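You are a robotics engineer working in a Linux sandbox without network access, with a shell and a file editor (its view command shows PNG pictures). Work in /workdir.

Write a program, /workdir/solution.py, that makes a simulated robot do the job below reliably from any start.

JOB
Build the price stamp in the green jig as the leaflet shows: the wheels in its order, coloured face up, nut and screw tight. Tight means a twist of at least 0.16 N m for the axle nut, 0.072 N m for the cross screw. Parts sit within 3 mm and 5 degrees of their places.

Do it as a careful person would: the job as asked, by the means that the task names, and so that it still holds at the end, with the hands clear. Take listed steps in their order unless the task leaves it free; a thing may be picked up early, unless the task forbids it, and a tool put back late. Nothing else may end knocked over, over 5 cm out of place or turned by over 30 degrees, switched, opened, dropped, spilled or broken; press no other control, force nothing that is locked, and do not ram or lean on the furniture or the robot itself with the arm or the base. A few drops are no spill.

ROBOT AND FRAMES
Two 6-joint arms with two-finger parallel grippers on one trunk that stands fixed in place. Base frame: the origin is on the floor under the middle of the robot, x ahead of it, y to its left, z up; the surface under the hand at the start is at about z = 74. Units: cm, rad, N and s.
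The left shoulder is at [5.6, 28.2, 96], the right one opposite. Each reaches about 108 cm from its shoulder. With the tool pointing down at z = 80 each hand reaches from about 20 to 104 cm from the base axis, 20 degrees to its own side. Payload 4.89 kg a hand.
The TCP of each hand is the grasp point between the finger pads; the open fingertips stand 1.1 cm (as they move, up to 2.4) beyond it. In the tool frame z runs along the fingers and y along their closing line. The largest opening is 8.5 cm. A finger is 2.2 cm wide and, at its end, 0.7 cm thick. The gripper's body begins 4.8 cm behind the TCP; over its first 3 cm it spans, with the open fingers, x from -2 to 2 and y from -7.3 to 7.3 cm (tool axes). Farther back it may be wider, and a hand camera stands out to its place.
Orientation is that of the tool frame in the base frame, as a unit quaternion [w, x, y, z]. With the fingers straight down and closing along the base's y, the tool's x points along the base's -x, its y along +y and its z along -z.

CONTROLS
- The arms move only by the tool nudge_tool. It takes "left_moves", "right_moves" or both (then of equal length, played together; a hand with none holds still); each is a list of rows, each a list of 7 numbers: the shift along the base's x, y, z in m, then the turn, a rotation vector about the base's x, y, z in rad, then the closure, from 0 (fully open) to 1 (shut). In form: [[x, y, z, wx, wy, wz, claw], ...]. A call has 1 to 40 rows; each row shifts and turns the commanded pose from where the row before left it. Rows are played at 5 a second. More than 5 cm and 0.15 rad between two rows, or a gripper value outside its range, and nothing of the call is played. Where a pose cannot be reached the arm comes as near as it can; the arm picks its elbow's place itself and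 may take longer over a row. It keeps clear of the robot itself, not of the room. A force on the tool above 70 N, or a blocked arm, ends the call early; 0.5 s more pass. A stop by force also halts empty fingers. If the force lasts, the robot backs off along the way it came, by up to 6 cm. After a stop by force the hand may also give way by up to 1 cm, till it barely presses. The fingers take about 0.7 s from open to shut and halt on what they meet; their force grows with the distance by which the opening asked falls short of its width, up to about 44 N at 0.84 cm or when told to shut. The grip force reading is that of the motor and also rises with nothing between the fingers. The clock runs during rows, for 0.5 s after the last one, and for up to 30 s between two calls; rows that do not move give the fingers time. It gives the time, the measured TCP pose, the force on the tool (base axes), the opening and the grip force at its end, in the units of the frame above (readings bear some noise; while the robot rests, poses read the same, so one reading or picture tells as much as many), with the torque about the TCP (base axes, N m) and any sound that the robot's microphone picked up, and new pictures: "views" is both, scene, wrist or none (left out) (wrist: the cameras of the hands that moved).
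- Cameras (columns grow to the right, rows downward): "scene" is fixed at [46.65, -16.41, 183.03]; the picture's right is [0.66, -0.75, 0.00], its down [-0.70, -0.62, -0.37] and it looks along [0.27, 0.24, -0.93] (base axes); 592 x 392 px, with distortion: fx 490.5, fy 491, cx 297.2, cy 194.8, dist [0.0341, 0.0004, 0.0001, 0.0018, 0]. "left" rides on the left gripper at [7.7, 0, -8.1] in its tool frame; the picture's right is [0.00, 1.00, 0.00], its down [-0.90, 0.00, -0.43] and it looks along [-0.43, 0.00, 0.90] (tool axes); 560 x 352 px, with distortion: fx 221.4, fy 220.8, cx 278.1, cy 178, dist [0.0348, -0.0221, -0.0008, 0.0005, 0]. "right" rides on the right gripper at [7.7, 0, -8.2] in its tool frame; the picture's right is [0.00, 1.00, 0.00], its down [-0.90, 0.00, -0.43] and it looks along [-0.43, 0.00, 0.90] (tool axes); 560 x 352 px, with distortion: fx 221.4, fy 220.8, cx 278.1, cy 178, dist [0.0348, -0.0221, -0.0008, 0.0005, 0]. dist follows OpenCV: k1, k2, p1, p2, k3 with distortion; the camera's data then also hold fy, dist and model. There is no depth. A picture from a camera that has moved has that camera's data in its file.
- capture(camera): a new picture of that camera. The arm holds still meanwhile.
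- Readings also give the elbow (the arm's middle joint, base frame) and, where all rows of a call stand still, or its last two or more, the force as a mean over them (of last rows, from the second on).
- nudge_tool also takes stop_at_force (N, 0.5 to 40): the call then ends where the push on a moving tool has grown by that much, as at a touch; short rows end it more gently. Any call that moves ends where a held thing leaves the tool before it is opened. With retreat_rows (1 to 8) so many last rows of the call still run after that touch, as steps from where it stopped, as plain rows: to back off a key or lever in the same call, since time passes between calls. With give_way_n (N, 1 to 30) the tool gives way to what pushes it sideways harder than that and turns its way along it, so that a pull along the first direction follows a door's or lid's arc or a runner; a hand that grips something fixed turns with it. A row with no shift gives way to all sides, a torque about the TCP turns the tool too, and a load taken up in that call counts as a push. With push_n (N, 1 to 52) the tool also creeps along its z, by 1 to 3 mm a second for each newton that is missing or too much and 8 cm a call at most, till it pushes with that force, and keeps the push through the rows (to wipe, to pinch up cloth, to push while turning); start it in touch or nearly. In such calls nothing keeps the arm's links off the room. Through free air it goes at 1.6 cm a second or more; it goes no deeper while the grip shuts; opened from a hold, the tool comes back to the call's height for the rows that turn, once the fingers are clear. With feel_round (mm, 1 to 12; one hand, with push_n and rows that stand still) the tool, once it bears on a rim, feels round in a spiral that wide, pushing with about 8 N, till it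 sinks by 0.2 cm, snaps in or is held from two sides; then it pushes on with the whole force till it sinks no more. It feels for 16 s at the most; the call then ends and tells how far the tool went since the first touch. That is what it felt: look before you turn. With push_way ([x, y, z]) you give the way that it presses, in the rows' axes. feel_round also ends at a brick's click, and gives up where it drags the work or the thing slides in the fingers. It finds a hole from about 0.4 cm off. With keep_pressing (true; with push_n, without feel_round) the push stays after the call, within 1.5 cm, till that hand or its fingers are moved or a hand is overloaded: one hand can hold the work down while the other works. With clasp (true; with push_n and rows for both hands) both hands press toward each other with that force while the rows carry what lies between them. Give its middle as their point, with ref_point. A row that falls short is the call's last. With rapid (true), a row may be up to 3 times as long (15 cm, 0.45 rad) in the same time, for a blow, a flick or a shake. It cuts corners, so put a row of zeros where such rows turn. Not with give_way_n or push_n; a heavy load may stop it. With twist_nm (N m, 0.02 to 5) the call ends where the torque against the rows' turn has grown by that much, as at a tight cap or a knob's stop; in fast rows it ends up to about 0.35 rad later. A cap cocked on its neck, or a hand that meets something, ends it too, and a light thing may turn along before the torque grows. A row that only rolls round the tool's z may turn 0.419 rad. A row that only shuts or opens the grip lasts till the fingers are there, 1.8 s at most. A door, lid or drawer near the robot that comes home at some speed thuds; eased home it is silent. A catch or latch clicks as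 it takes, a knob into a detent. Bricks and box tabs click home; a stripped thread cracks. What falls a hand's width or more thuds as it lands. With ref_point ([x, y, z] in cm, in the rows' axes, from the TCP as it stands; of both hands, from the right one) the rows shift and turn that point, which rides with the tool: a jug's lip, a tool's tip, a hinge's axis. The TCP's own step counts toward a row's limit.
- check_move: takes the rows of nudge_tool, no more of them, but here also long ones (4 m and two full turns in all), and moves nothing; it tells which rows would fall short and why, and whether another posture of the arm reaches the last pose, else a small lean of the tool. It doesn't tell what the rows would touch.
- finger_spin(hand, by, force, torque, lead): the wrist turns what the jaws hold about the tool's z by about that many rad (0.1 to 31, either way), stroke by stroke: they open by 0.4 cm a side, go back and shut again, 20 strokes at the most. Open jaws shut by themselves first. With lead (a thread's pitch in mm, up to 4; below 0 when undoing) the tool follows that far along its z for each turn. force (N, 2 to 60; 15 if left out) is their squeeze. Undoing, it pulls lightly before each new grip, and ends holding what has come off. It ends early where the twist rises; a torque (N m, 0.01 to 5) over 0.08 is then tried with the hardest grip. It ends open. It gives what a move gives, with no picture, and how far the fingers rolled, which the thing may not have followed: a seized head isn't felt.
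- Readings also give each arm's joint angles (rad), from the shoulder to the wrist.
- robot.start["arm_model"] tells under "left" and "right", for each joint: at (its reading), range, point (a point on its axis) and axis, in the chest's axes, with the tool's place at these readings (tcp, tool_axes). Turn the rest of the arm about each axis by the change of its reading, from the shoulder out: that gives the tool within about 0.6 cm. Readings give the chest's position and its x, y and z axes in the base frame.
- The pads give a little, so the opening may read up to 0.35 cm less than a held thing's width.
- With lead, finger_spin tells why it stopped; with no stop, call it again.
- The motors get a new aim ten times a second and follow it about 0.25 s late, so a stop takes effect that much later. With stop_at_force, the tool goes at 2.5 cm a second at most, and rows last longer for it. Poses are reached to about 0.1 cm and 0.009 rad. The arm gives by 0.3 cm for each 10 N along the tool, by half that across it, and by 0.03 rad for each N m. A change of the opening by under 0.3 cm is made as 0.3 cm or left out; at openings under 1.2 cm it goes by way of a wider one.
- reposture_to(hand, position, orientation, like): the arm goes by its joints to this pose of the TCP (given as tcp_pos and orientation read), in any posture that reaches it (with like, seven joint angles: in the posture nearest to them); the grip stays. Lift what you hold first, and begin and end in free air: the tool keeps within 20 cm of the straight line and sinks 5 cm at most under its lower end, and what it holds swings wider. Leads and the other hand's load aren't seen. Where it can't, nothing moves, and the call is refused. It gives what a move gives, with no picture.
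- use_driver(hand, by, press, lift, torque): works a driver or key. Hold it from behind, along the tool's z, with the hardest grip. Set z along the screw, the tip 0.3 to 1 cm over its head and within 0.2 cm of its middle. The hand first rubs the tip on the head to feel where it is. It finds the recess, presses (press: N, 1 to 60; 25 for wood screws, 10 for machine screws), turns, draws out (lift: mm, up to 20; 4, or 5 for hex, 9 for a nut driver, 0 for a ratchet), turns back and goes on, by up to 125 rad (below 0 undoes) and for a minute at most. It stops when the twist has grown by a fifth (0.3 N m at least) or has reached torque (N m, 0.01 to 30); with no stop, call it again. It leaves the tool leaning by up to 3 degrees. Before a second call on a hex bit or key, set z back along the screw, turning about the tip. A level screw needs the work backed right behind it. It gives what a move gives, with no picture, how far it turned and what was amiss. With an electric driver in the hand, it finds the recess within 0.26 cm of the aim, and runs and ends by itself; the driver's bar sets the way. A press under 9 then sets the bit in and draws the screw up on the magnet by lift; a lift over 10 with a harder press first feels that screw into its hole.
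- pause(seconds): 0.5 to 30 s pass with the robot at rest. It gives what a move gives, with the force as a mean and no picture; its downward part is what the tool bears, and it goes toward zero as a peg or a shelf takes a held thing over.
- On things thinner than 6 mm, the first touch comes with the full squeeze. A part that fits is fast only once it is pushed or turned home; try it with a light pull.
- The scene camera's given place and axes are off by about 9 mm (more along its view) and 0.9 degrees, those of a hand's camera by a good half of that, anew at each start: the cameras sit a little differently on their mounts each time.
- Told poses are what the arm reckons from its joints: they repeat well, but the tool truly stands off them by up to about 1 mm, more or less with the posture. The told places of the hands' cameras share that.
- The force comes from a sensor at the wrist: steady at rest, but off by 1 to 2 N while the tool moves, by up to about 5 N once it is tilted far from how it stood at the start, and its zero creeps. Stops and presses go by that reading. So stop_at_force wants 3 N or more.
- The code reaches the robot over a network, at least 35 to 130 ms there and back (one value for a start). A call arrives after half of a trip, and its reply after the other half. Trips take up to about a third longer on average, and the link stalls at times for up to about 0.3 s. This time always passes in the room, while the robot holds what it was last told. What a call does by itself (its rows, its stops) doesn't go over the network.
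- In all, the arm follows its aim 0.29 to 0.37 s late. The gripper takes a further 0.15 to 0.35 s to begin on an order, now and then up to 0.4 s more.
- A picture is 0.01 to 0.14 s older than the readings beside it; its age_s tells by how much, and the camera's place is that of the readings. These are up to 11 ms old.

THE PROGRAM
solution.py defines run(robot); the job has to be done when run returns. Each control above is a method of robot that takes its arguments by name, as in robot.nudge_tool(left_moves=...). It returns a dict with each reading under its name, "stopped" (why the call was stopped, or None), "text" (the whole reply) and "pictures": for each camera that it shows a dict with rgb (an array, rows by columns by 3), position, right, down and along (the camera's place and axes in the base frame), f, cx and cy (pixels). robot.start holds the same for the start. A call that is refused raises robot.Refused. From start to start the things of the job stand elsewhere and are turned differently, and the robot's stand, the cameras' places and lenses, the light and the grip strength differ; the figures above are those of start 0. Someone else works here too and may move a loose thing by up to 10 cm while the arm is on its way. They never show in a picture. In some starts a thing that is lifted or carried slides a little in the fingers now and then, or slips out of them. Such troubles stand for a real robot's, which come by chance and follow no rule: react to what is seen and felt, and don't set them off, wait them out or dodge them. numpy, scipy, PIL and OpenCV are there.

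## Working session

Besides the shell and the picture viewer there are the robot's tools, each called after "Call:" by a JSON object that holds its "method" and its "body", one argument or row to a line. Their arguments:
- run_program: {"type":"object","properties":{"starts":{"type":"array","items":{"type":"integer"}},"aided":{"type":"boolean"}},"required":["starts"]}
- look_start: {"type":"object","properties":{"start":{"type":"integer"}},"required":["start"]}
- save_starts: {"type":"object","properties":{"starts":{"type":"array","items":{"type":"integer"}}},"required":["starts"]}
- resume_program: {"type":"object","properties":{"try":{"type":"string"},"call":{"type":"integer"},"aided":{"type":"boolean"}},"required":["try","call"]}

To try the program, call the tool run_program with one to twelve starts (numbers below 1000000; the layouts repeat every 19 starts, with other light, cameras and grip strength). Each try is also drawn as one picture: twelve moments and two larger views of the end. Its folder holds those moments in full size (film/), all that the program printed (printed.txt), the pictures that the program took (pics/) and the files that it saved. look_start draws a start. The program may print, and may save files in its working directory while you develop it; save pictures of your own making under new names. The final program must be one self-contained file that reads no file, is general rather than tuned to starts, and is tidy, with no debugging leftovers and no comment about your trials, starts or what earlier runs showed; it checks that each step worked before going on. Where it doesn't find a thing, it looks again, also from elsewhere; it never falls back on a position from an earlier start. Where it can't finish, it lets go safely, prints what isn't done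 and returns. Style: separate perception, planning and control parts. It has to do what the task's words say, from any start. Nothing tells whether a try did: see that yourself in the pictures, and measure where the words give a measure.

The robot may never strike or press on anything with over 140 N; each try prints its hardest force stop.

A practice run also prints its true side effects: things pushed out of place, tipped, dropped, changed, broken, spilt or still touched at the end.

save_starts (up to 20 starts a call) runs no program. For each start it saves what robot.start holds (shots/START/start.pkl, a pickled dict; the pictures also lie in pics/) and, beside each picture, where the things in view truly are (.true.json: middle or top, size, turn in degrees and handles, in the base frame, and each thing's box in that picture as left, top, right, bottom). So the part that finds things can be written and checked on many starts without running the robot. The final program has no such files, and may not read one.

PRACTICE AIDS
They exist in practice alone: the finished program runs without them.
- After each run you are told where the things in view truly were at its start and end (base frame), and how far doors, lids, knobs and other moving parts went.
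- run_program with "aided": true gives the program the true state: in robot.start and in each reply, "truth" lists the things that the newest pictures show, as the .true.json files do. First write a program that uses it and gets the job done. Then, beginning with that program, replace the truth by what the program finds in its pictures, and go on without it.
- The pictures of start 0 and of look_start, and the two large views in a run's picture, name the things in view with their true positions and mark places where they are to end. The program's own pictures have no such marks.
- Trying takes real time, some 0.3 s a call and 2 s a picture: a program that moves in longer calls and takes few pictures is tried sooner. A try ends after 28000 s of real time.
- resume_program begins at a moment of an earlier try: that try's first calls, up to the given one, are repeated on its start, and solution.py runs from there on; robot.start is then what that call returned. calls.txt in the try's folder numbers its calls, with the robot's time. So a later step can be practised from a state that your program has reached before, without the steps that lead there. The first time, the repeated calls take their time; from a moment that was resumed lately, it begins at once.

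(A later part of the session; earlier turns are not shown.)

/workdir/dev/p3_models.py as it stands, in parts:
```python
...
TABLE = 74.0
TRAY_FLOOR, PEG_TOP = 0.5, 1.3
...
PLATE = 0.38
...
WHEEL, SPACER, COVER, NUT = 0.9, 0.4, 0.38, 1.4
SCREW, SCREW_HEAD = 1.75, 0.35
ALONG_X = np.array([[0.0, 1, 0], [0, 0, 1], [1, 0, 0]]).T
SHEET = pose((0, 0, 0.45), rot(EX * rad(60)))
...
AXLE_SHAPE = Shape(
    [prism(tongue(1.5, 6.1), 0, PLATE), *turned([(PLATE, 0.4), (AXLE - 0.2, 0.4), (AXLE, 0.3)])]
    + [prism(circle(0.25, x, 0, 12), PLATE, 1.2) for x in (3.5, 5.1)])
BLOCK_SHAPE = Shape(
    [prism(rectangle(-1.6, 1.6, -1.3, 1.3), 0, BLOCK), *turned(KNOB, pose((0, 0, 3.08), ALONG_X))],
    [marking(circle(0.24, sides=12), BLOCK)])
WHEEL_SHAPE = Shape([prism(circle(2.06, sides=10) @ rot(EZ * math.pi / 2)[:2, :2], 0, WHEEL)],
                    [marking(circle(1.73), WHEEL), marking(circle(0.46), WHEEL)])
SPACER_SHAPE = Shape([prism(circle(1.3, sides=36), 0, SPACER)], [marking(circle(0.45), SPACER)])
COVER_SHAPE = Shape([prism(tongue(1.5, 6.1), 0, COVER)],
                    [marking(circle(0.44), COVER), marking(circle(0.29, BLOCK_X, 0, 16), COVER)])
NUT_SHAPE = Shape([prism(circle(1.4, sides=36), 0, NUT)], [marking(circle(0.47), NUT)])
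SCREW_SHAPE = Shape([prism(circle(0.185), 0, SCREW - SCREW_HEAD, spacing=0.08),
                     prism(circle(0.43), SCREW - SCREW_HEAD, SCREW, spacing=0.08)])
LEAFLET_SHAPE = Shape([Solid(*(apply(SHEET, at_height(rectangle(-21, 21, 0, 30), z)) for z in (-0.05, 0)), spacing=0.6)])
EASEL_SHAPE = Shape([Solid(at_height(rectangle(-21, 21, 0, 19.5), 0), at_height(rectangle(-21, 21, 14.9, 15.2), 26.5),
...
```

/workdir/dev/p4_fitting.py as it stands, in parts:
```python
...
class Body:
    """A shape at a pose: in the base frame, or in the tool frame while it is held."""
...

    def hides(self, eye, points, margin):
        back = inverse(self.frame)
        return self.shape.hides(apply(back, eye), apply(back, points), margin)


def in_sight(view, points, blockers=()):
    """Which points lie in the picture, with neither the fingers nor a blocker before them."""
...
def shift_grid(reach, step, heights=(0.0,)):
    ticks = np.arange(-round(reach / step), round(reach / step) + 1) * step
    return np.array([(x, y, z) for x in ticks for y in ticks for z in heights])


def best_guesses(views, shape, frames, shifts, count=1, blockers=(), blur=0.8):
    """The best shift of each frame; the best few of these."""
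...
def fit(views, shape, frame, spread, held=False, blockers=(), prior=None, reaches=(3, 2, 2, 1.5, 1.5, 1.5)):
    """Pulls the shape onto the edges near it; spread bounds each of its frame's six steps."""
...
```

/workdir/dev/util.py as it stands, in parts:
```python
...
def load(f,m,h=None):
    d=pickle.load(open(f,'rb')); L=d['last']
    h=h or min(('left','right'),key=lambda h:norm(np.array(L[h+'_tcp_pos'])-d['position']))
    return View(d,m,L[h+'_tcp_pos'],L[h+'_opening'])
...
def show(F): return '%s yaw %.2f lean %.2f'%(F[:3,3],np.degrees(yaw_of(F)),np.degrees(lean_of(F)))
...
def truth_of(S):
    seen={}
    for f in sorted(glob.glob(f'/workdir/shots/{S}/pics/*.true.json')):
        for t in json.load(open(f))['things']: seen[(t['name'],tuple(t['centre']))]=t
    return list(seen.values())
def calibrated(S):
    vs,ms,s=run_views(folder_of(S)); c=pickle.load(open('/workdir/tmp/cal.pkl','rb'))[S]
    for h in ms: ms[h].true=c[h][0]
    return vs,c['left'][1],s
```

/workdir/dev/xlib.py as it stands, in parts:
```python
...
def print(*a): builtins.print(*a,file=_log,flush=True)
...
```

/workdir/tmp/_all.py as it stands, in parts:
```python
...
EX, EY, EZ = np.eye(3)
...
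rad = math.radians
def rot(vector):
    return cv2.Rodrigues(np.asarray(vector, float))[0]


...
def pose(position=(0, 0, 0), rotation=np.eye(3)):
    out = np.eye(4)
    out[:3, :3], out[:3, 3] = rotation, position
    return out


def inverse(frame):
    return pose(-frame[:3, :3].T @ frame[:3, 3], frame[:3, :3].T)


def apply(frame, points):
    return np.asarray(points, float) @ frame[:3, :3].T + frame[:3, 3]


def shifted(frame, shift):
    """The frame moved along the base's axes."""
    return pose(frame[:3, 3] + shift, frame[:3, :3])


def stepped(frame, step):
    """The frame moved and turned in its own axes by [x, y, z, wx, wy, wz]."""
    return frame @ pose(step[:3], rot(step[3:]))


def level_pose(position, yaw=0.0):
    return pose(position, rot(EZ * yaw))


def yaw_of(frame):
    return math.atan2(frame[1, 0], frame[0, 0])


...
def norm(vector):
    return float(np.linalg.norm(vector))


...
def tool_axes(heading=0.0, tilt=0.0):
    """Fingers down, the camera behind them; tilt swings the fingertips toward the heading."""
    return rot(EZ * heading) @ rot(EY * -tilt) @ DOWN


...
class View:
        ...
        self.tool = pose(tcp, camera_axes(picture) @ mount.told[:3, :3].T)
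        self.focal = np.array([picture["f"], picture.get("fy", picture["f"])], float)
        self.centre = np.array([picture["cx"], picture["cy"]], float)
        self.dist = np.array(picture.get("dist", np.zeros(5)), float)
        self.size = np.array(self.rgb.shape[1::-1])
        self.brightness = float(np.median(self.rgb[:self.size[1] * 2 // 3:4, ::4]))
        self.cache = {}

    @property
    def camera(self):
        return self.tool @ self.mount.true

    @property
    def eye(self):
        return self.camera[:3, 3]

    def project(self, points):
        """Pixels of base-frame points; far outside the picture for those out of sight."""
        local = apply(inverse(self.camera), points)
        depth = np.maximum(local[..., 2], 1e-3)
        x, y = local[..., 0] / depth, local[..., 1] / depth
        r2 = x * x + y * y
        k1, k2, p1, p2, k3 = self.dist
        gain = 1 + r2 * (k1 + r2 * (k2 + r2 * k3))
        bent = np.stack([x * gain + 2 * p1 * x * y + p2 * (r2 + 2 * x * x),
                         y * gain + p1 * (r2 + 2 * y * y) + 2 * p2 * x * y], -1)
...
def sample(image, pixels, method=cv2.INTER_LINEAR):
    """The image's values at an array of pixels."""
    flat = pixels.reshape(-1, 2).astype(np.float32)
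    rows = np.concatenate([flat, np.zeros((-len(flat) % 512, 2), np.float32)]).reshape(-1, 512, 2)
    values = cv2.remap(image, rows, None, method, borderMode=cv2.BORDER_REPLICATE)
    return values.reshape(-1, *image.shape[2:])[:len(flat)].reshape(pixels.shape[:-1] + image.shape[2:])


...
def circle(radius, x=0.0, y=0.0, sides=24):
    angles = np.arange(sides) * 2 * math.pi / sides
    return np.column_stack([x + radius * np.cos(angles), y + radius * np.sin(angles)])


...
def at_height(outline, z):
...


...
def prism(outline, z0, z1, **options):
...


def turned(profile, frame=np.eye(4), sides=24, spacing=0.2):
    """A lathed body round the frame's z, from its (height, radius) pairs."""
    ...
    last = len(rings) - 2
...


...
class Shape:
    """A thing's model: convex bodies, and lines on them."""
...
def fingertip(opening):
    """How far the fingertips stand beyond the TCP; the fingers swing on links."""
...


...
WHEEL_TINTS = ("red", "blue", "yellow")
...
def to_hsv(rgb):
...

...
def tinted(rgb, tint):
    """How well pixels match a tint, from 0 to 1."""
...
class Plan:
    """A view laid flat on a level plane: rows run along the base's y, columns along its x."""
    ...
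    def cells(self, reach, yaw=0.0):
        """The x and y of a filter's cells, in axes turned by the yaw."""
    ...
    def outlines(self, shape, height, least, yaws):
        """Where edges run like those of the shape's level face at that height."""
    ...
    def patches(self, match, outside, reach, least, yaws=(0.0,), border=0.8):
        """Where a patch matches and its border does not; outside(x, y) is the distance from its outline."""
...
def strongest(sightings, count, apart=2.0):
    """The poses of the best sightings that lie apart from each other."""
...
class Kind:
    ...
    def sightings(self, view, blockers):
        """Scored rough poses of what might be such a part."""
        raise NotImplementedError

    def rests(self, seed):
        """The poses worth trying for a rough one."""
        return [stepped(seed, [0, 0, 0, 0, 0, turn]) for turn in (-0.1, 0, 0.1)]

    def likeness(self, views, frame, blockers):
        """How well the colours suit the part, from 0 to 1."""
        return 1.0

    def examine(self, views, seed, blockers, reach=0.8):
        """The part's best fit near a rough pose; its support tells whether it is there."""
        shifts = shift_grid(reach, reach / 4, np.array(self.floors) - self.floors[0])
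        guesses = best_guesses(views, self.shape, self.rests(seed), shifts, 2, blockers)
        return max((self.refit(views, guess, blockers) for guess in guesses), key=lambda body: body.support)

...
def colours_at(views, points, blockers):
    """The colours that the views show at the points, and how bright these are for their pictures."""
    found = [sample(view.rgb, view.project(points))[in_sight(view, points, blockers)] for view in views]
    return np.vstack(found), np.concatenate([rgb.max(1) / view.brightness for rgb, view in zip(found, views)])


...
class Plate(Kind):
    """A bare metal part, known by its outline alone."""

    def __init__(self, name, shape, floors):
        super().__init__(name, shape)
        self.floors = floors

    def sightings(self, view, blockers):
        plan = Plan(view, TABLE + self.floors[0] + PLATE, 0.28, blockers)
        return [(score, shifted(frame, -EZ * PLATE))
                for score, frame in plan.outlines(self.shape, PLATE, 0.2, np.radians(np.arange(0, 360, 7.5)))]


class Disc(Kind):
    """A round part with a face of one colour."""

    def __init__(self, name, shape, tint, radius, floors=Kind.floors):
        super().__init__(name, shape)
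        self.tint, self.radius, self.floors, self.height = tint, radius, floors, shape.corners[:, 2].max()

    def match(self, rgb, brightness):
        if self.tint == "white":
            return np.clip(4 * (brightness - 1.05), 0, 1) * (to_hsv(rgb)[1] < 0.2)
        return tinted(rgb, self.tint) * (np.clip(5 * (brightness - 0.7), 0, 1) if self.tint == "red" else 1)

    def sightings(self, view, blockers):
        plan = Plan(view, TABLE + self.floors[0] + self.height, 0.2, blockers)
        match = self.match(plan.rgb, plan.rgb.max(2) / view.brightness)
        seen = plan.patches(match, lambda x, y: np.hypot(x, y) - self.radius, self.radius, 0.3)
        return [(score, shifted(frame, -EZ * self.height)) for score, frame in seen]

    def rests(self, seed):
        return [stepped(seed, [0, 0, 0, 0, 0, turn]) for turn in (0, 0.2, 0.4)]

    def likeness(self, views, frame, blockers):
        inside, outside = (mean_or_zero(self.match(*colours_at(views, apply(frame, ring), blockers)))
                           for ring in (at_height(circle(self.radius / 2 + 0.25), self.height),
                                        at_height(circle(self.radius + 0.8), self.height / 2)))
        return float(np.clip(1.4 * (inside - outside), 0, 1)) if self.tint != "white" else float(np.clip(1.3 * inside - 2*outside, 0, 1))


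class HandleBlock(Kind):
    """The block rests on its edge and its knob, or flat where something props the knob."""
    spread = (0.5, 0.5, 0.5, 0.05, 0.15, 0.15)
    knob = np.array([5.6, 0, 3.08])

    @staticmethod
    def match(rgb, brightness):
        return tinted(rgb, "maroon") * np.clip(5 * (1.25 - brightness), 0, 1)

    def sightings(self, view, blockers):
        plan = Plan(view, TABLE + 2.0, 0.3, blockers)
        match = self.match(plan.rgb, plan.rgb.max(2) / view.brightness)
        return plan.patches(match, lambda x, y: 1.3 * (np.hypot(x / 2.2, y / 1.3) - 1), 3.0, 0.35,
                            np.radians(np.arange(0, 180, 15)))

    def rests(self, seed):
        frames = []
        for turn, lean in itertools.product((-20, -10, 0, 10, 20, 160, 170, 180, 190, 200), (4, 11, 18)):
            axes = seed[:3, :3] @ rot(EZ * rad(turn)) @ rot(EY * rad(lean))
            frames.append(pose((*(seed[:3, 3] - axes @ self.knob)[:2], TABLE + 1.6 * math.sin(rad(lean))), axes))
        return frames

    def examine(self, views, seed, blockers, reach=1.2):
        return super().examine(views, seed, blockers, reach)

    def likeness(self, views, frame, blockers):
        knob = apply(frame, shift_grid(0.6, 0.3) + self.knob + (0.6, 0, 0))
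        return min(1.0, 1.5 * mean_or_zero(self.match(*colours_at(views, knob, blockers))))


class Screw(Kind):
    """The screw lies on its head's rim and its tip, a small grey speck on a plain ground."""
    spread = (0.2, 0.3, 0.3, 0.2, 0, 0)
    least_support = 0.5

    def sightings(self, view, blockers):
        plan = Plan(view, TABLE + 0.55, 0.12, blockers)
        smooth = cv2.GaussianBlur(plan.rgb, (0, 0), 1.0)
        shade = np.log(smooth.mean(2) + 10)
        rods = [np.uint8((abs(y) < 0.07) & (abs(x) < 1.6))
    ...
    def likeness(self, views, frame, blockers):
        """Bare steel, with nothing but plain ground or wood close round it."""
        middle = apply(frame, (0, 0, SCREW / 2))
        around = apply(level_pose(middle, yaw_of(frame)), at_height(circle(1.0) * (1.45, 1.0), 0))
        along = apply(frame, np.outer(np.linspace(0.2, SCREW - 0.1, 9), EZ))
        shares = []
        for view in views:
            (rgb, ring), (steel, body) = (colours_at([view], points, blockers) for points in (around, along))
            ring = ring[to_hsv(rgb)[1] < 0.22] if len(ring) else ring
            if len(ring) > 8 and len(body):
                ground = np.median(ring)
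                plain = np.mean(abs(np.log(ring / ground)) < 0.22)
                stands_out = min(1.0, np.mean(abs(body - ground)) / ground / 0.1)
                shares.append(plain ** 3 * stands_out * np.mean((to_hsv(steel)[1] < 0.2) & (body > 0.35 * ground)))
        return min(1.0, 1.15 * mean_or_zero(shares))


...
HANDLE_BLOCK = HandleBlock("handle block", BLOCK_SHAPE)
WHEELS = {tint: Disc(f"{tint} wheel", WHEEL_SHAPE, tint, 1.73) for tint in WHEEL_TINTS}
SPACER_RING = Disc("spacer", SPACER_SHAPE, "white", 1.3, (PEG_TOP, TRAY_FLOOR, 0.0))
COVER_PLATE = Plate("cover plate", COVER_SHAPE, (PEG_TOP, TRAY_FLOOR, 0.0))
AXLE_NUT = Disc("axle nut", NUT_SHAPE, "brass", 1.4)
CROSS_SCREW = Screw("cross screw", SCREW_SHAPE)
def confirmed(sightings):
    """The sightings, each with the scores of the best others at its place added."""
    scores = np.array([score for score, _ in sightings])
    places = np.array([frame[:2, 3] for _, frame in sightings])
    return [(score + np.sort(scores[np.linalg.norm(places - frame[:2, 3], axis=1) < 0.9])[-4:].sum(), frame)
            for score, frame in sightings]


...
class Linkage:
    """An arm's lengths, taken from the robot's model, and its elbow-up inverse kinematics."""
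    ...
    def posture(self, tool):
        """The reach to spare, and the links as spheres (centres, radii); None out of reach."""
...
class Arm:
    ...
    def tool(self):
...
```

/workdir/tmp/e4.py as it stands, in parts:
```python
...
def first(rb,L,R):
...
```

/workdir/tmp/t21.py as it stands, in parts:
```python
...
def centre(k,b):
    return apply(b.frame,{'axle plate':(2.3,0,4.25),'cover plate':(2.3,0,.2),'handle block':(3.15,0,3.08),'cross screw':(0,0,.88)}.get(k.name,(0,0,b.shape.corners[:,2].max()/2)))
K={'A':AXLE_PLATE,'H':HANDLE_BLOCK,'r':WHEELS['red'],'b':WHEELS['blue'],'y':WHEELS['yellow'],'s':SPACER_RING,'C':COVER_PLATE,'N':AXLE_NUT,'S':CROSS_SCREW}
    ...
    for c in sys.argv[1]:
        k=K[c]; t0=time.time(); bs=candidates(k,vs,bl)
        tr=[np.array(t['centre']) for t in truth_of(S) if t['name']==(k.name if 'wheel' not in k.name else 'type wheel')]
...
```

```bash
cd /workdir && cat > tmp/t25.py <<'EOF'
exec(open('/workdir/dev/util.py').read())
for S in (12,14,1,0):
    vs,J,s=calibrated(S)
    chest=pose(s['chest position'],np.transpose(s['chest axes']))
    K=Linkage(s['arm_model']['left'],chest); print(S,{k:np.round(v,2) for k,v in vars(K).items()}, s['chest position'])
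    print([t['centre'] for t in truth_of(S) if t['name']=='type wheel' and t['centre'][0]>95], show(pickle.load(open('tmp/leaf.pkl','rb'))[S]))
    for t in (0,15,25,30,35,40,45,55):
        A=tool_axes(0,rad(t)); best=None
        for x in np.arange(85,115,.1):
            T=pose(np.array((x,42,74.15+1.1*math.sin(rad(t))))-A[:,2]*fingertip(3.9),A); p=K.posture(T)
            if p: best=(round(x-6,1),round((p[1][:,2]-p[2]).min(),1))
        print(t,best,end='; ')
    print()
EOF
python3 tmp/t25.py; python3 tmp/t24.py 'range(9,19)'
```

```text
12 {'base': array([ 6.  , 41.99, 96.  ]), 'upper': np.float64(42.5), 'fore': np.float64(39.2), 'offset': np.float64(-13.4), 'wrist': np.float64(10.0), 'hand': np.float64(24.21)} [-0.0, -0.01, 96.0]
[[106.3, 31.4, 74.4]] [96.006  2.391 73.889] yaw -89.87 lean 0.75
0 (np.float64(91.9), np.float64(83.9)); 15 (np.float64(98.5), np.float64(83.7)); 25 (np.float64(102.3), np.float64(83.0)); 30 (np.float64(103.9), np.float64(82.5)); 35 (np.float64(105.3), np.float64(82.0)); 40 (np.float64(106.4), np.float64(81.3)); 45 (np.float64(107.3), np.float64(80.5)); 55 (np.float64(108.3), np.float64(75.9)); 
14 {'base': array([ 5.99, 41.99, 96.  ]), 'upper': np.float64(42.5), 'fore': np.float64(39.2), 'offset': np.float64(-13.4), 'wrist': np.float64(10.0), 'hand': np.float64(24.21)} [-0.01, -0.01, 96.0]
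[[105.0, 32.2, 74.4]] [92.853 -7.843 74.074] yaw -90.65 lean 0.39
0 (np.float64(91.9), np.float64(83.9)); 15 (np.float64(98.5), np.float64(83.7)); 25 (np.float64(102.3), np.float64(83.0)); 30 (np.float64(103.9), np.float64(82.5)); 35 (np.float64(105.3), np.float64(82.0)); 40 (np.float64(106.4), np.float64(81.3)); 45 (np.float64(107.3), np.float64(80.5)); 55 (np.float64(108.3), np.float64(75.9)); 
1 {'base': array([ 5.99, 42.  , 96.01]), 'upper': np.float64(42.5), 'fore': np.float64(39.19), 'offset': np.float64(-13.4), 'wrist': np.float64(10.0), 'hand': np.float64(24.21)} [-0.01, 0.0, 96.01]
[[100.1, 37.2, 74.4]] [89.196  8.956 74.114] yaw -89.80 lean 0.20
0 (np.float64(91.9), np.float64(83.9)); 15 (np.float64(98.5), np.float64(83.7)); 25 (np.float64(102.3), np.float64(83.0)); 30 (np.float64(103.9), np.float64(82.5)); 35 (np.float64(105.3), np.float64(82.0)); 40 (np.float64(106.4), np.float64(81.3)); 45 (np.float64(107.3), np.float64(80.5)); 55 (np.float64(108.3), np.float64(75.9)); 
0 {'base': array([ 6.02, 41.99, 95.99]), 'upper': np.float64(42.5), 'fore': np.float64(39.2), 'offset': np.float64(-13.4), 'wrist': np.float64(9.99), 'hand': np.float64(24.2)} [0.02, -0.01, 95.99]
[] [92.89   9.828 73.937] yaw -87.85 lean 0.50
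0 (np.float64(91.9), np.float64(83.9)); 15 (np.float64(98.5), np.float64(83.7)); 25 (np.float64(102.3), np.float64(83.0)); 30 (np.float64(103.9), np.float64(82.5)); 35 (np.float64(105.3), np.float64(82.0)); 40 (np.float64(106.5), np.float64(81.3)); 45 (np.float64(107.4), np.float64(80.5)); 55 (np.float64(108.4), np.float64(75.9)); 
```

View /workdir/tmp/a.png

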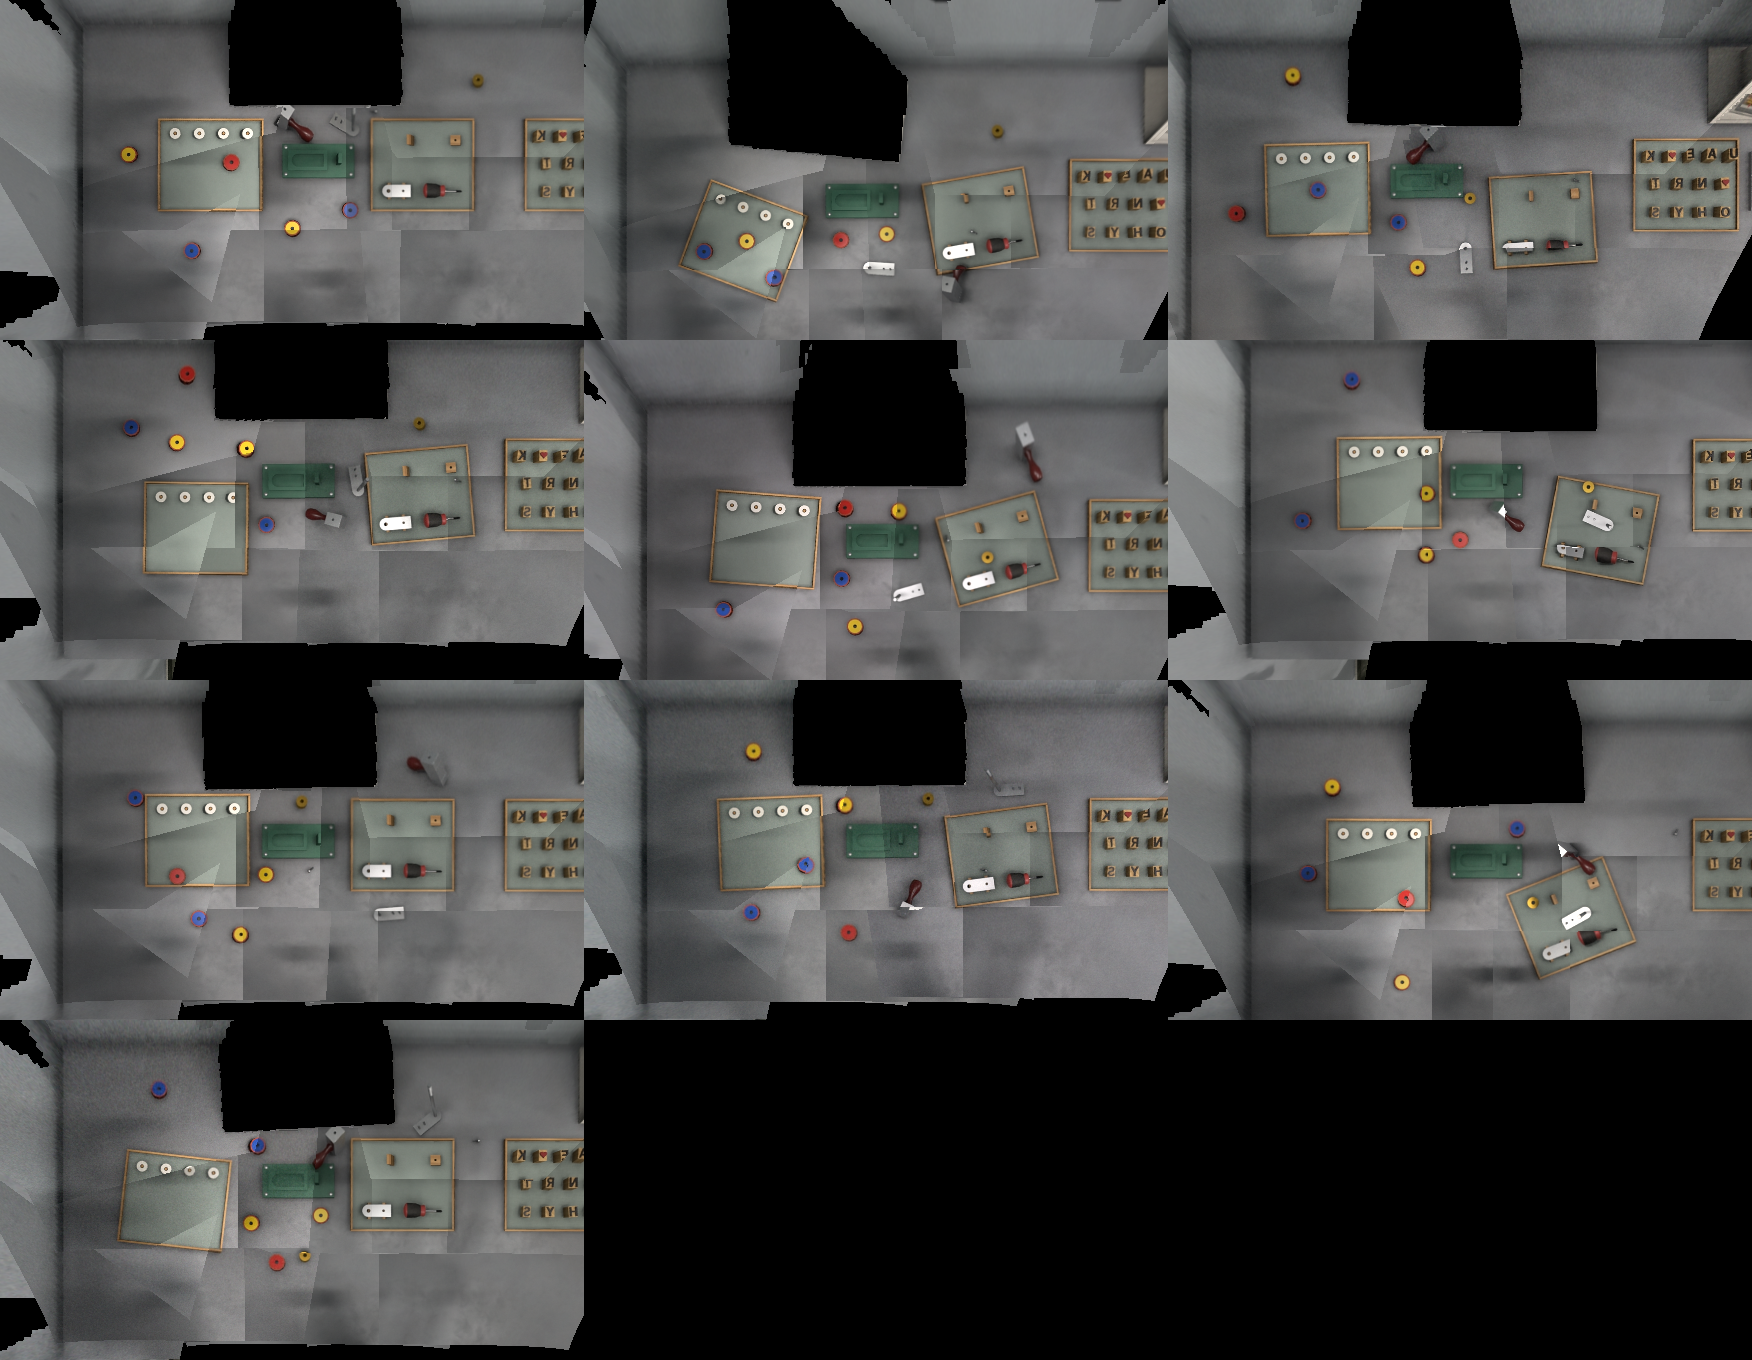

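```bash
cd /workdir && python3 - <<'EOF'
import re
def sub(f,a,b):
    s=open(f).read(); assert s.count(a)==1,(f,a,s.count(a)); open(f,'w').write(s.replace(a,b))
sub('dev/p3_models.py','''SCREW_SHAPE = Shape([prism(circle(0.185), 0, SCREW - SCREW_HEAD, spacing=0.08),
                     prism(circle(0.43), SCREW - SCREW_HEAD, SCREW, spacing=0.08)])
''','''SCREW_SHAPE, LYING_SCREW_SHAPE = (
    Shape(turned([(0, 0.185), (SHANK, 0.185)], frame, spacing=0.08)
          + turned([(SHANK, 0.43), (SCREW, 0.43)], frame, spacing=0.08)) for frame in (np.eye(4), SCREW_AT_REST))
''')
sub('dev/p3_models.py','''SCREW, SCREW_HEAD = 1.75, 0.35
''','''SCREW, SHANK = 1.75, 1.4
SCREW_AT_REST = pose((0, 0, 0.33), rot(EY * rad(80))) @ pose((0, 0, -SCREW / 2))
''')
sub('dev/p4_fitting.py','''    def hides(self, eye, points, margin):
''','''    @property
    def points(self):
        return apply(self.frame, self.shape.points)

    @property
    def middle(self):
        return apply(self.frame, (self.shape.corners.min(0) + self.shape.corners.max(0)) / 2)

    def hides(self, eye, points, margin):
''')
EOF
cat > dev/p5z_parts.py <<'EOF'
# ======================================================================================
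# Perception: the loose parts
# ======================================================================================

class Kind:
    """A kind of part: its model, how it may lie, and how it shows in pictures."""
    floors = (0.0, TRAY_FLOOR)
    at_rest = np.eye(4)
    spread = (0.5, 0.5, 0.5, 0, 0, 0.2)
    reach, distance, least_support = 0.8, 22.0, 0.55

    def __init__(self, name, shape):
        self.name, self.shape = name, shape

    def sightings(self, view, blockers):
        """Scored rough poses of what might be such a part."""
        raise NotImplementedError

    def rests(self, seed):
        """The poses worth trying for a rough one."""
        return [stepped(seed, [0, 0, 0, 0, 0, turn]) for turn in (-0.1, 0, 0.1)]

    def likeness(self, views, frame, blockers):
        """How well the colours suit the part, from 0 to 1."""
        return 1.0

    def refit(self, views, frame, blockers, spread=None):
        body = fit(views, self.shape, frame, spread or self.spread, blockers=blockers)
        body.support *= self.likeness(views, body.frame, blockers)
        return body

    def examine(self, views, seed, blockers):
        """The part's best fit near a rough pose; its support tells whether it is there."""
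        shifts = shift_grid(self.reach, self.reach / 4, np.array(self.floors) - self.floors[0])
        guesses = best_guesses(views, self.shape, self.rests(seed), shifts, 2, blockers)
        return max((self.refit(views, guess, blockers) for guess in guesses), key=lambda body: body.support)

    def grounded(self, views, frame, blockers):
        """The fit with the part on the nearest of its floors, unless it clearly lies on something else."""
        gap = min((TABLE + floor - frame[2, 3] for floor in self.floors), key=abs)
        if abs(gap) > 0.3:
            return self.refit(views, frame, blockers)
        return self.refit(views, shifted(frame, EZ * gap), blockers, (0.5, 0.5, 0, 0, 0, 0.2))


def colours_at(views, points, blockers):
    """The colours that the views show at the points, and how bright these are for their pictures."""
    found = [sample(view.rgb, view.project(points))[in_sight(view, points, blockers)] for view in views]
    return np.vstack(found), np.concatenate([rgb.max(1) / view.brightness for rgb, view in zip(found, views)])


def mean_or_zero(values):
    return float(np.mean(values)) if len(values) else 0.0


class Plate(Kind):
    """A bare metal part, known by its outline alone."""
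    least_support = 0.68

    def __init__(self, name, shape, floors):
        super().__init__(name, shape)
        self.floors = floors

    def sightings(self, view, blockers):
        plan = Plan(view, TABLE + self.floors[0] + PLATE, 0.28, blockers)
        return [(score, shifted(frame, -EZ * PLATE))
                for score, frame in plan.outlines(self.shape, PLATE, 0.2, np.radians(np.arange(0, 360, 7.5)))]


class Disc(Kind):
    """A round part with a face of one colour."""

    def __init__(self, name, shape, tint, radius):
        super().__init__(name, shape)
        self.tint, self.radius, self.height = tint, radius, shape.corners[:, 2].max()

    def match(self, rgb, brightness):
        return tinted(rgb, self.tint) * (np.clip(5 * (brightness - 0.7), 0, 1) if self.tint == "red" else 1)

    def sightings(self, view, blockers):
        plan = Plan(view, TABLE + self.floors[0] + self.height, 0.2, blockers)
        match = self.match(plan.rgb, plan.rgb.max(2) / view.brightness)
        seen = plan.patches(match, lambda x, y: np.hypot(x, y) - self.radius, self.radius, 0.3)
        return [(score, shifted(frame, -EZ * self.height)) for score, frame in seen]

    def rests(self, seed):
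        return [stepped(seed, [0, 0, 0, 0, 0, turn]) for turn in (0, 0.2, 0.4)]

    def face_and_ground(self, views, frame, blockers):
        """The colours on a ring on the face, and on one round the part."""
        return [colours_at(views, apply(frame, at_height(circle(radius), z)), blockers)
                for radius, z in ((self.radius / 2 + 0.25, self.height), (self.radius + 0.8, self.height / 2))]

    def likeness(self, views, frame, blockers):
        face, ground = (mean_or_zero(self.match(*colours)) for colours in self.face_and_ground(views, frame, blockers))
        return float(np.clip(1.4 * (face - ground), 0, 1))


class Spacer(Disc):
    """A white ring, brighter than all round it."""
    floors = (PEG_TOP, TRAY_FLOOR, 0.0)

    def match(self, rgb, brightness):
        return np.clip(4 * (brightness - 1.05), 0, 1) * (to_hsv(rgb)[1] < 0.2)

    def likeness(self, views, frame, blockers):
        shares = []
        for view in views:
            face, ground = self.face_and_ground([view], frame, blockers)
            if len(face[1]) and len(ground[1]):
                darker = np.mean(ground[1] < 0.92 * np.median(face[1]))
                shares.append(min(1.0, 1.3 * np.mean(self.match(*face))) * min(1.0, 1.1 * darker) ** 2)
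        return mean_or_zero(shares)


class HandleBlock(Kind):
    """The block rests on its edge and its knob, or flat where something props the knob."""
    at_rest = pose((0, 0, 0.49), rot(EY * rad(17.7)))
    spread = (0.5, 0.5, 0.5, 0.05, 0.15, 0.15)
    reach = 1.2
    knob = np.array([5.6, 0, 3.08])

    @staticmethod
    def match(rgb, brightness):
        return tinted(rgb, "maroon") * np.clip(5 * (1.25 - brightness), 0, 1)

    def sightings(self, view, blockers):
        plan = Plan(view, TABLE + 2.0, 0.3, blockers)
        match = self.match(plan.rgb, plan.rgb.max(2) / view.brightness)
        seen = plan.patches(match, lambda x, y: 1.3 * (np.hypot(x / 2.2, y / 1.3) - 1), 3.0, 0.35,
                            np.radians(np.arange(0, 180, 15)))
        return [(score, frame @ pose(-self.knob)) for score, frame in seen]

    def rests(self, seed):
        frames = []
        for turn, lean in itertools.product((-20, -10, 0, 10, 20, 160, 170, 180, 190, 200), (4, 11, 18)):
            axes = rot(EZ * (yaw_of(seed) + rad(turn))) @ rot(EY * rad(lean))
            frames.append(pose((*(apply(seed, self.knob) - axes @ self.knob)[:2], TABLE + 1.6 * math.sin(rad(lean))), axes))
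        return frames

    def likeness(self, views, frame, blockers):
        knob = apply(frame, shift_grid(0.6, 0.3) + self.knob + (0.6, 0, 0))
        return min(1.0, 1.5 * mean_or_zero(self.match(*colours_at(views, knob, blockers))))

    def grounded(self, views, frame, blockers):
        return self.refit(views, frame, blockers)


class Screw(Kind):
    """The screw lies on its head's rim and its tip, a small grey speck on a plain ground."""
    spread = (0.3, 0.3, 0.2, 0, 0, 0.2)
    reach, distance, least_support = 0.6, 17.5, 0.45

    def sightings(self, view, blockers):
        plan = Plan(view, TABLE + 0.55, 0.12, blockers)
        smooth = cv2.GaussianBlur(plan.rgb, (0, 0), 1.0)
        shade = np.log(smooth.mean(2) + 10)
        rods = [np.uint8((abs(y) < 0.07) & (abs(x) < 1.6))
                for x, y in (plan.cells(1.6, yaw) for yaw in np.radians(np.arange(0, 180, 15)))]
        # Whatever a rod longer than the screw fits into is ground, rim or tool.
        floor = np.max([cv2.morphologyEx(shade, cv2.MORPH_OPEN, rod) for rod in rods], 0)
        ceiling = np.min([cv2.morphologyEx(shade, cv2.MORPH_CLOSE, rod) for rod in rods], 0)
        coloured = ndimage.binary_dilation(to_hsv(smooth)[1] > 0.22, iterations=2)
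        match = np.where(coloured, 0, np.minimum(ceiling - floor, 0.3))
        near_colour = cv2.GaussianBlur(np.float32(coloured), (0, 0), 4)
        seen = plan.patches(match * (1 - near_colour) ** 4, lambda x, y: np.hypot(x, y) - 0.8, 0.8, 0.03)
        return [(score, shifted(frame, -EZ * 0.55)) for score, frame in seen]

    def rests(self, seed):
        return [level_pose((*seed[:2, 3], TABLE), turn) for turn in np.radians(np.arange(0, 360, 15))]

    def likeness(self, views, frame, blockers):
        """Bare steel, with nothing but plain ground or wood close round it."""
        around = apply(frame, at_height(circle(1.0) * (1.45, 1.0), 0.33))
        along = apply(frame @ SCREW_AT_REST, np.outer(np.linspace(0.2, SCREW - 0.1, 9), EZ))
        shares = []
        for view in views:
            (rgb, ring), (steel, body) = (colours_at([view], points, blockers) for points in (around, along))
            ring = ring[to_hsv(rgb)[1] < 0.22] if len(ring) else ring
            if len(ring) > 8 and len(body):
                ground = np.median(ring)
                plain = np.mean(abs(np.log(ring / ground)) < 0.22)
                stands_out = min(1.0, np.mean(abs(body - ground)) / ground / 0.1)
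                shares.append(plain ** 3 * stands_out * np.mean((to_hsv(steel)[1] < 0.2) & (body > 0.35 * ground)))
        return min(1.0, 1.15 * mean_or_zero(shares))


AXLE_PLATE = Plate("axle plate", AXLE_SHAPE, (0.0, TRAY_FLOOR))
HANDLE_BLOCK = HandleBlock("handle block", BLOCK_SHAPE)
WHEELS = {tint: Disc(f"{tint} wheel", WHEEL_SHAPE, tint, 1.73) for tint in WHEEL_TINTS}
SPACER_RING = Spacer("spacer", SPACER_SHAPE, None, 1.3)
COVER_PLATE = Plate("cover plate", COVER_SHAPE, (PEG_TOP, TRAY_FLOOR, 0.0))
AXLE_NUT = Disc("axle nut", NUT_SHAPE, "brass", 1.4)
CROSS_SCREW = Screw("cross screw", LYING_SCREW_SHAPE)


def confirmed(sightings):
    """The sightings, each with the scores of the best others at its place added."""
    scores = np.array([score for score, _ in sightings])
    places = np.array([frame[:2, 3] for _, frame in sightings])
    return [(score + np.sort(scores[np.linalg.norm(places - frame[:2, 3], axis=1) < 0.9])[-4:].sum(), frame)
            for score, frame in sightings]


def candidates(kind, views, blockers, within, count=12):
    """Fits at the places within the work area where the views suggest such a part, the likeliest first."""
    seen = [(score, frame) for view in views for score, frame in kind.sightings(view, blockers) if within(frame[:3, 3])]
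    bodies = []
    for seed in strongest(confirmed(seen), count):
        middle = Body(kind.shape, seed).middle
        showing = [view for view in views if in_sight(view, middle[None], blockers)[0]]
        nearest = sorted(showing, key=lambda view: norm(view.eye - middle))[:3]
        if nearest:
            bodies.append(kind.examine(nearest, seed, blockers))
    return sorted(bodies, key=lambda body: -body.support)


def refit_held(view, load):
    """The held part's pose in the tool frame; it may have slid or swung between the pads."""
    steady = fit([view], load.shape, load.frame, (0.2, 0.2, 0.01, 0.01, 0.01, 0.03), held=True)
    pads = pose((0, 0, fingertip(view.opening) - 0.4))
    swung = [view.tool @ stepped(pads, [0, 0, 0, 0, angle, 0]) @ inverse(pads) @ load.frame
             for angle in np.radians(np.arange(-24, 25, 6))]
    slides = np.array([(x, 0, z) for x in np.arange(-0.9, 1, 0.15) for z in np.arange(-0.3, 1.3, 0.15)])
    guesses = best_guesses([view], load.shape, swung, slides @ view.tool[:3, :3].T, 2)
    free = max((fit([view], load.shape, inverse(view.tool) @ guess, (0.2, 0.2, 0.2, 0.08, 0.08, 0.05), held=True)
                for guess in guesses), key=lambda body: body.support)
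    return free if free.support > steady.support + 0.1 else steady


def clutter_points(near_views, far_views, middle, blockers, reach=7.5, pitch=0.3):
    """Points over the table that look coloured or black in all near views and in most far ones."""
    points = shift_grid(reach, pitch, np.arange(0.6, 4.1, 1.3 * pitch)) + (*middle[:2], TABLE)
    hits, misses = np.zeros((2, len(points)))
    for view, weight in [*((view, 9) for view in near_views), *((view, 1) for view in far_views)]:
        if "solid" not in view.cache:
            _, saturation, value = to_hsv(cv2.GaussianBlur(view.rgb, (0, 0), 0.7))
            solid = (saturation * value / (value + 6) > 0.23) | (value < 0.33 * view.brightness)
            view.cache["solid"] = np.float32(solid)
        shown = in_sight(view, view.eye + 3 * (points - view.eye), blockers)
        solid = sample(view.cache["solid"], view.project(points)) > 0.3
        hits, misses = hits + (shown & solid), misses + weight * (shown & ~solid)
        points, hits, misses = (values[misses < 3] for values in (points, hits, misses))
        if not len(points):
            break
    return points[(hits >= 2) & (hits > 3 * misses)]


EOF
sed -i 's/candidates(k,vs,bl)/candidates(k,vs,bl,lambda p:apply(inverse(J),p)[0]<70 and apply(inverse(J),p)[0]>-53 and -39<apply(inverse(J),p)[1]<33)/; s/.cross screw.:(0,0,.88)/"cross screw":(0,0,.33)/' tmp/t21.py
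export OMP_NUM_THREADS=1 OPENBLAS_NUM_THREADS=1
(python3 tmp/t21.py HsS 'range(0,10)' > tmp/o1 2>&1 & python3 tmp/t21.py HsS 'range(10,19)' > tmp/o2 2>&1; wait); cat tmp/o1 tmp/o2 | sed 's/([-0-9.,]*)//g'
```

```text
 0 |H 0.81* 0.81* 0.21  |s 0.89* 0.89* 0.87* 0.86* 0.40 0.21  |S 0.54* 0.25 0.25 0.24 0.21 
 1 |H 0.81* 0.81* 0.22  |s 0.88* 0.86* 0.84* 0.83* 0.34 0.25  |S 0.67* 0.33 0.26 0.25 0.25 
 2 |H 0.32* 0.15 0.15  |s 0.87* 0.86* 0.86* 0.84* 0.43 0.42*  |S 0.80* 0.29 0.28 0.25 0.23 
 3 |H 0.81* 0.79* 0.36  |s 0.88* 0.86* 0.84* 0.81* 0.26 0.25  |S 0.79* 0.25 0.20 0.16 0.14 
 4 |H 0.81* 0.35* 0.19  |s 0.87* 0.86* 0.86* 0.83* 0.26 0.15  |S 0.58* 0.38 0.31 0.23 0.22 
 5 |H 0.91* 0.36 0.30  |s 0.89* 0.89* 0.85* 0.83* 0.53 0.20  |S 0.87* 0.51 0.46 0.35 0.25 
 6 |H 0.21 0.13 0.08  |s 0.89* 0.86* 0.85* 0.85* 0.31 0.17  |S 0.60* 0.40 0.20 0.19 0.18 
 7 |H 0.74* 0.24 0.20  |s 0.90* 0.87* 0.87* 0.84* 0.24 0.11  |S 0.77* 0.18 0.17 0.17 0.16 
 8 |H 0.86* 0.85* 0.40  |s 0.89* 0.87* 0.87* 0.86* 0.28 0.17  |S 0.75* 0.58 0.43 0.35 0.23 
 9 |H 0.84* 0.84* 0.22  |s 0.90* 0.89* 0.87* 0.86* 0.32 0.18  |S 0.53* 0.42 0.41 0.28 0.27 
10 |H 0.74* 0.29 0.28  |s 0.87* 0.78* 0.74* 0.59* 0.19 0.19  |S 0.73* 0.31 0.26 0.21 0.21 
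11 |H 0.83* 0.27 0.25  |s 0.90* 0.89* 0.85* 0.84* 0.36 0.25  |S 0.68* 0.30 0.29 0.28 0.22 
12 |H 0.86* 0.85* 0.34  |s 0.91* 0.88* 0.87* 0.82* 0.31 0.20  |S 0.79* 0.25 0.24 0.20 0.18 
13 |H 0.75* 0.58* 0.16  |s 0.87* 0.86* 0.84* 0.84* 0.30 0.20  |S 0.45* 0.28 0.25 0.21 0.20 
14 |H 0.88* 0.86* 0.40*  |s 0.90* 0.87* 0.86* 0.85* 0.43 0.27  |S 0.86* 0.36 0.34 0.31 0.31 
15 |H 0.65* 0.63* 0.32  |s 0.86* 0.86* 0.84* 0.83* 0.46 0.28  |S 0.80* 0.35 0.25 0.21 0.20 
16 |H 0.70* 0.70* 0.41*  |s 0.85* 0.84* 0.81* 0.79* 0.30 0.29  |S 0.76* 0.52 0.42 0.24 0.22 
17 |H 0.78* 0.26 0.15  |s 0.84* 0.84* 0.81* 0.80* 0.31 0.15  |S 0.38* 0.20 0.20 0.19 0.18 
18 |H 0.80* 0.25 0.23  |s 0.90* 0.89* 0.86* 0.84* 0.35 0.25  |S 0.65 0.46* 0.41 0.19 0.19 
```

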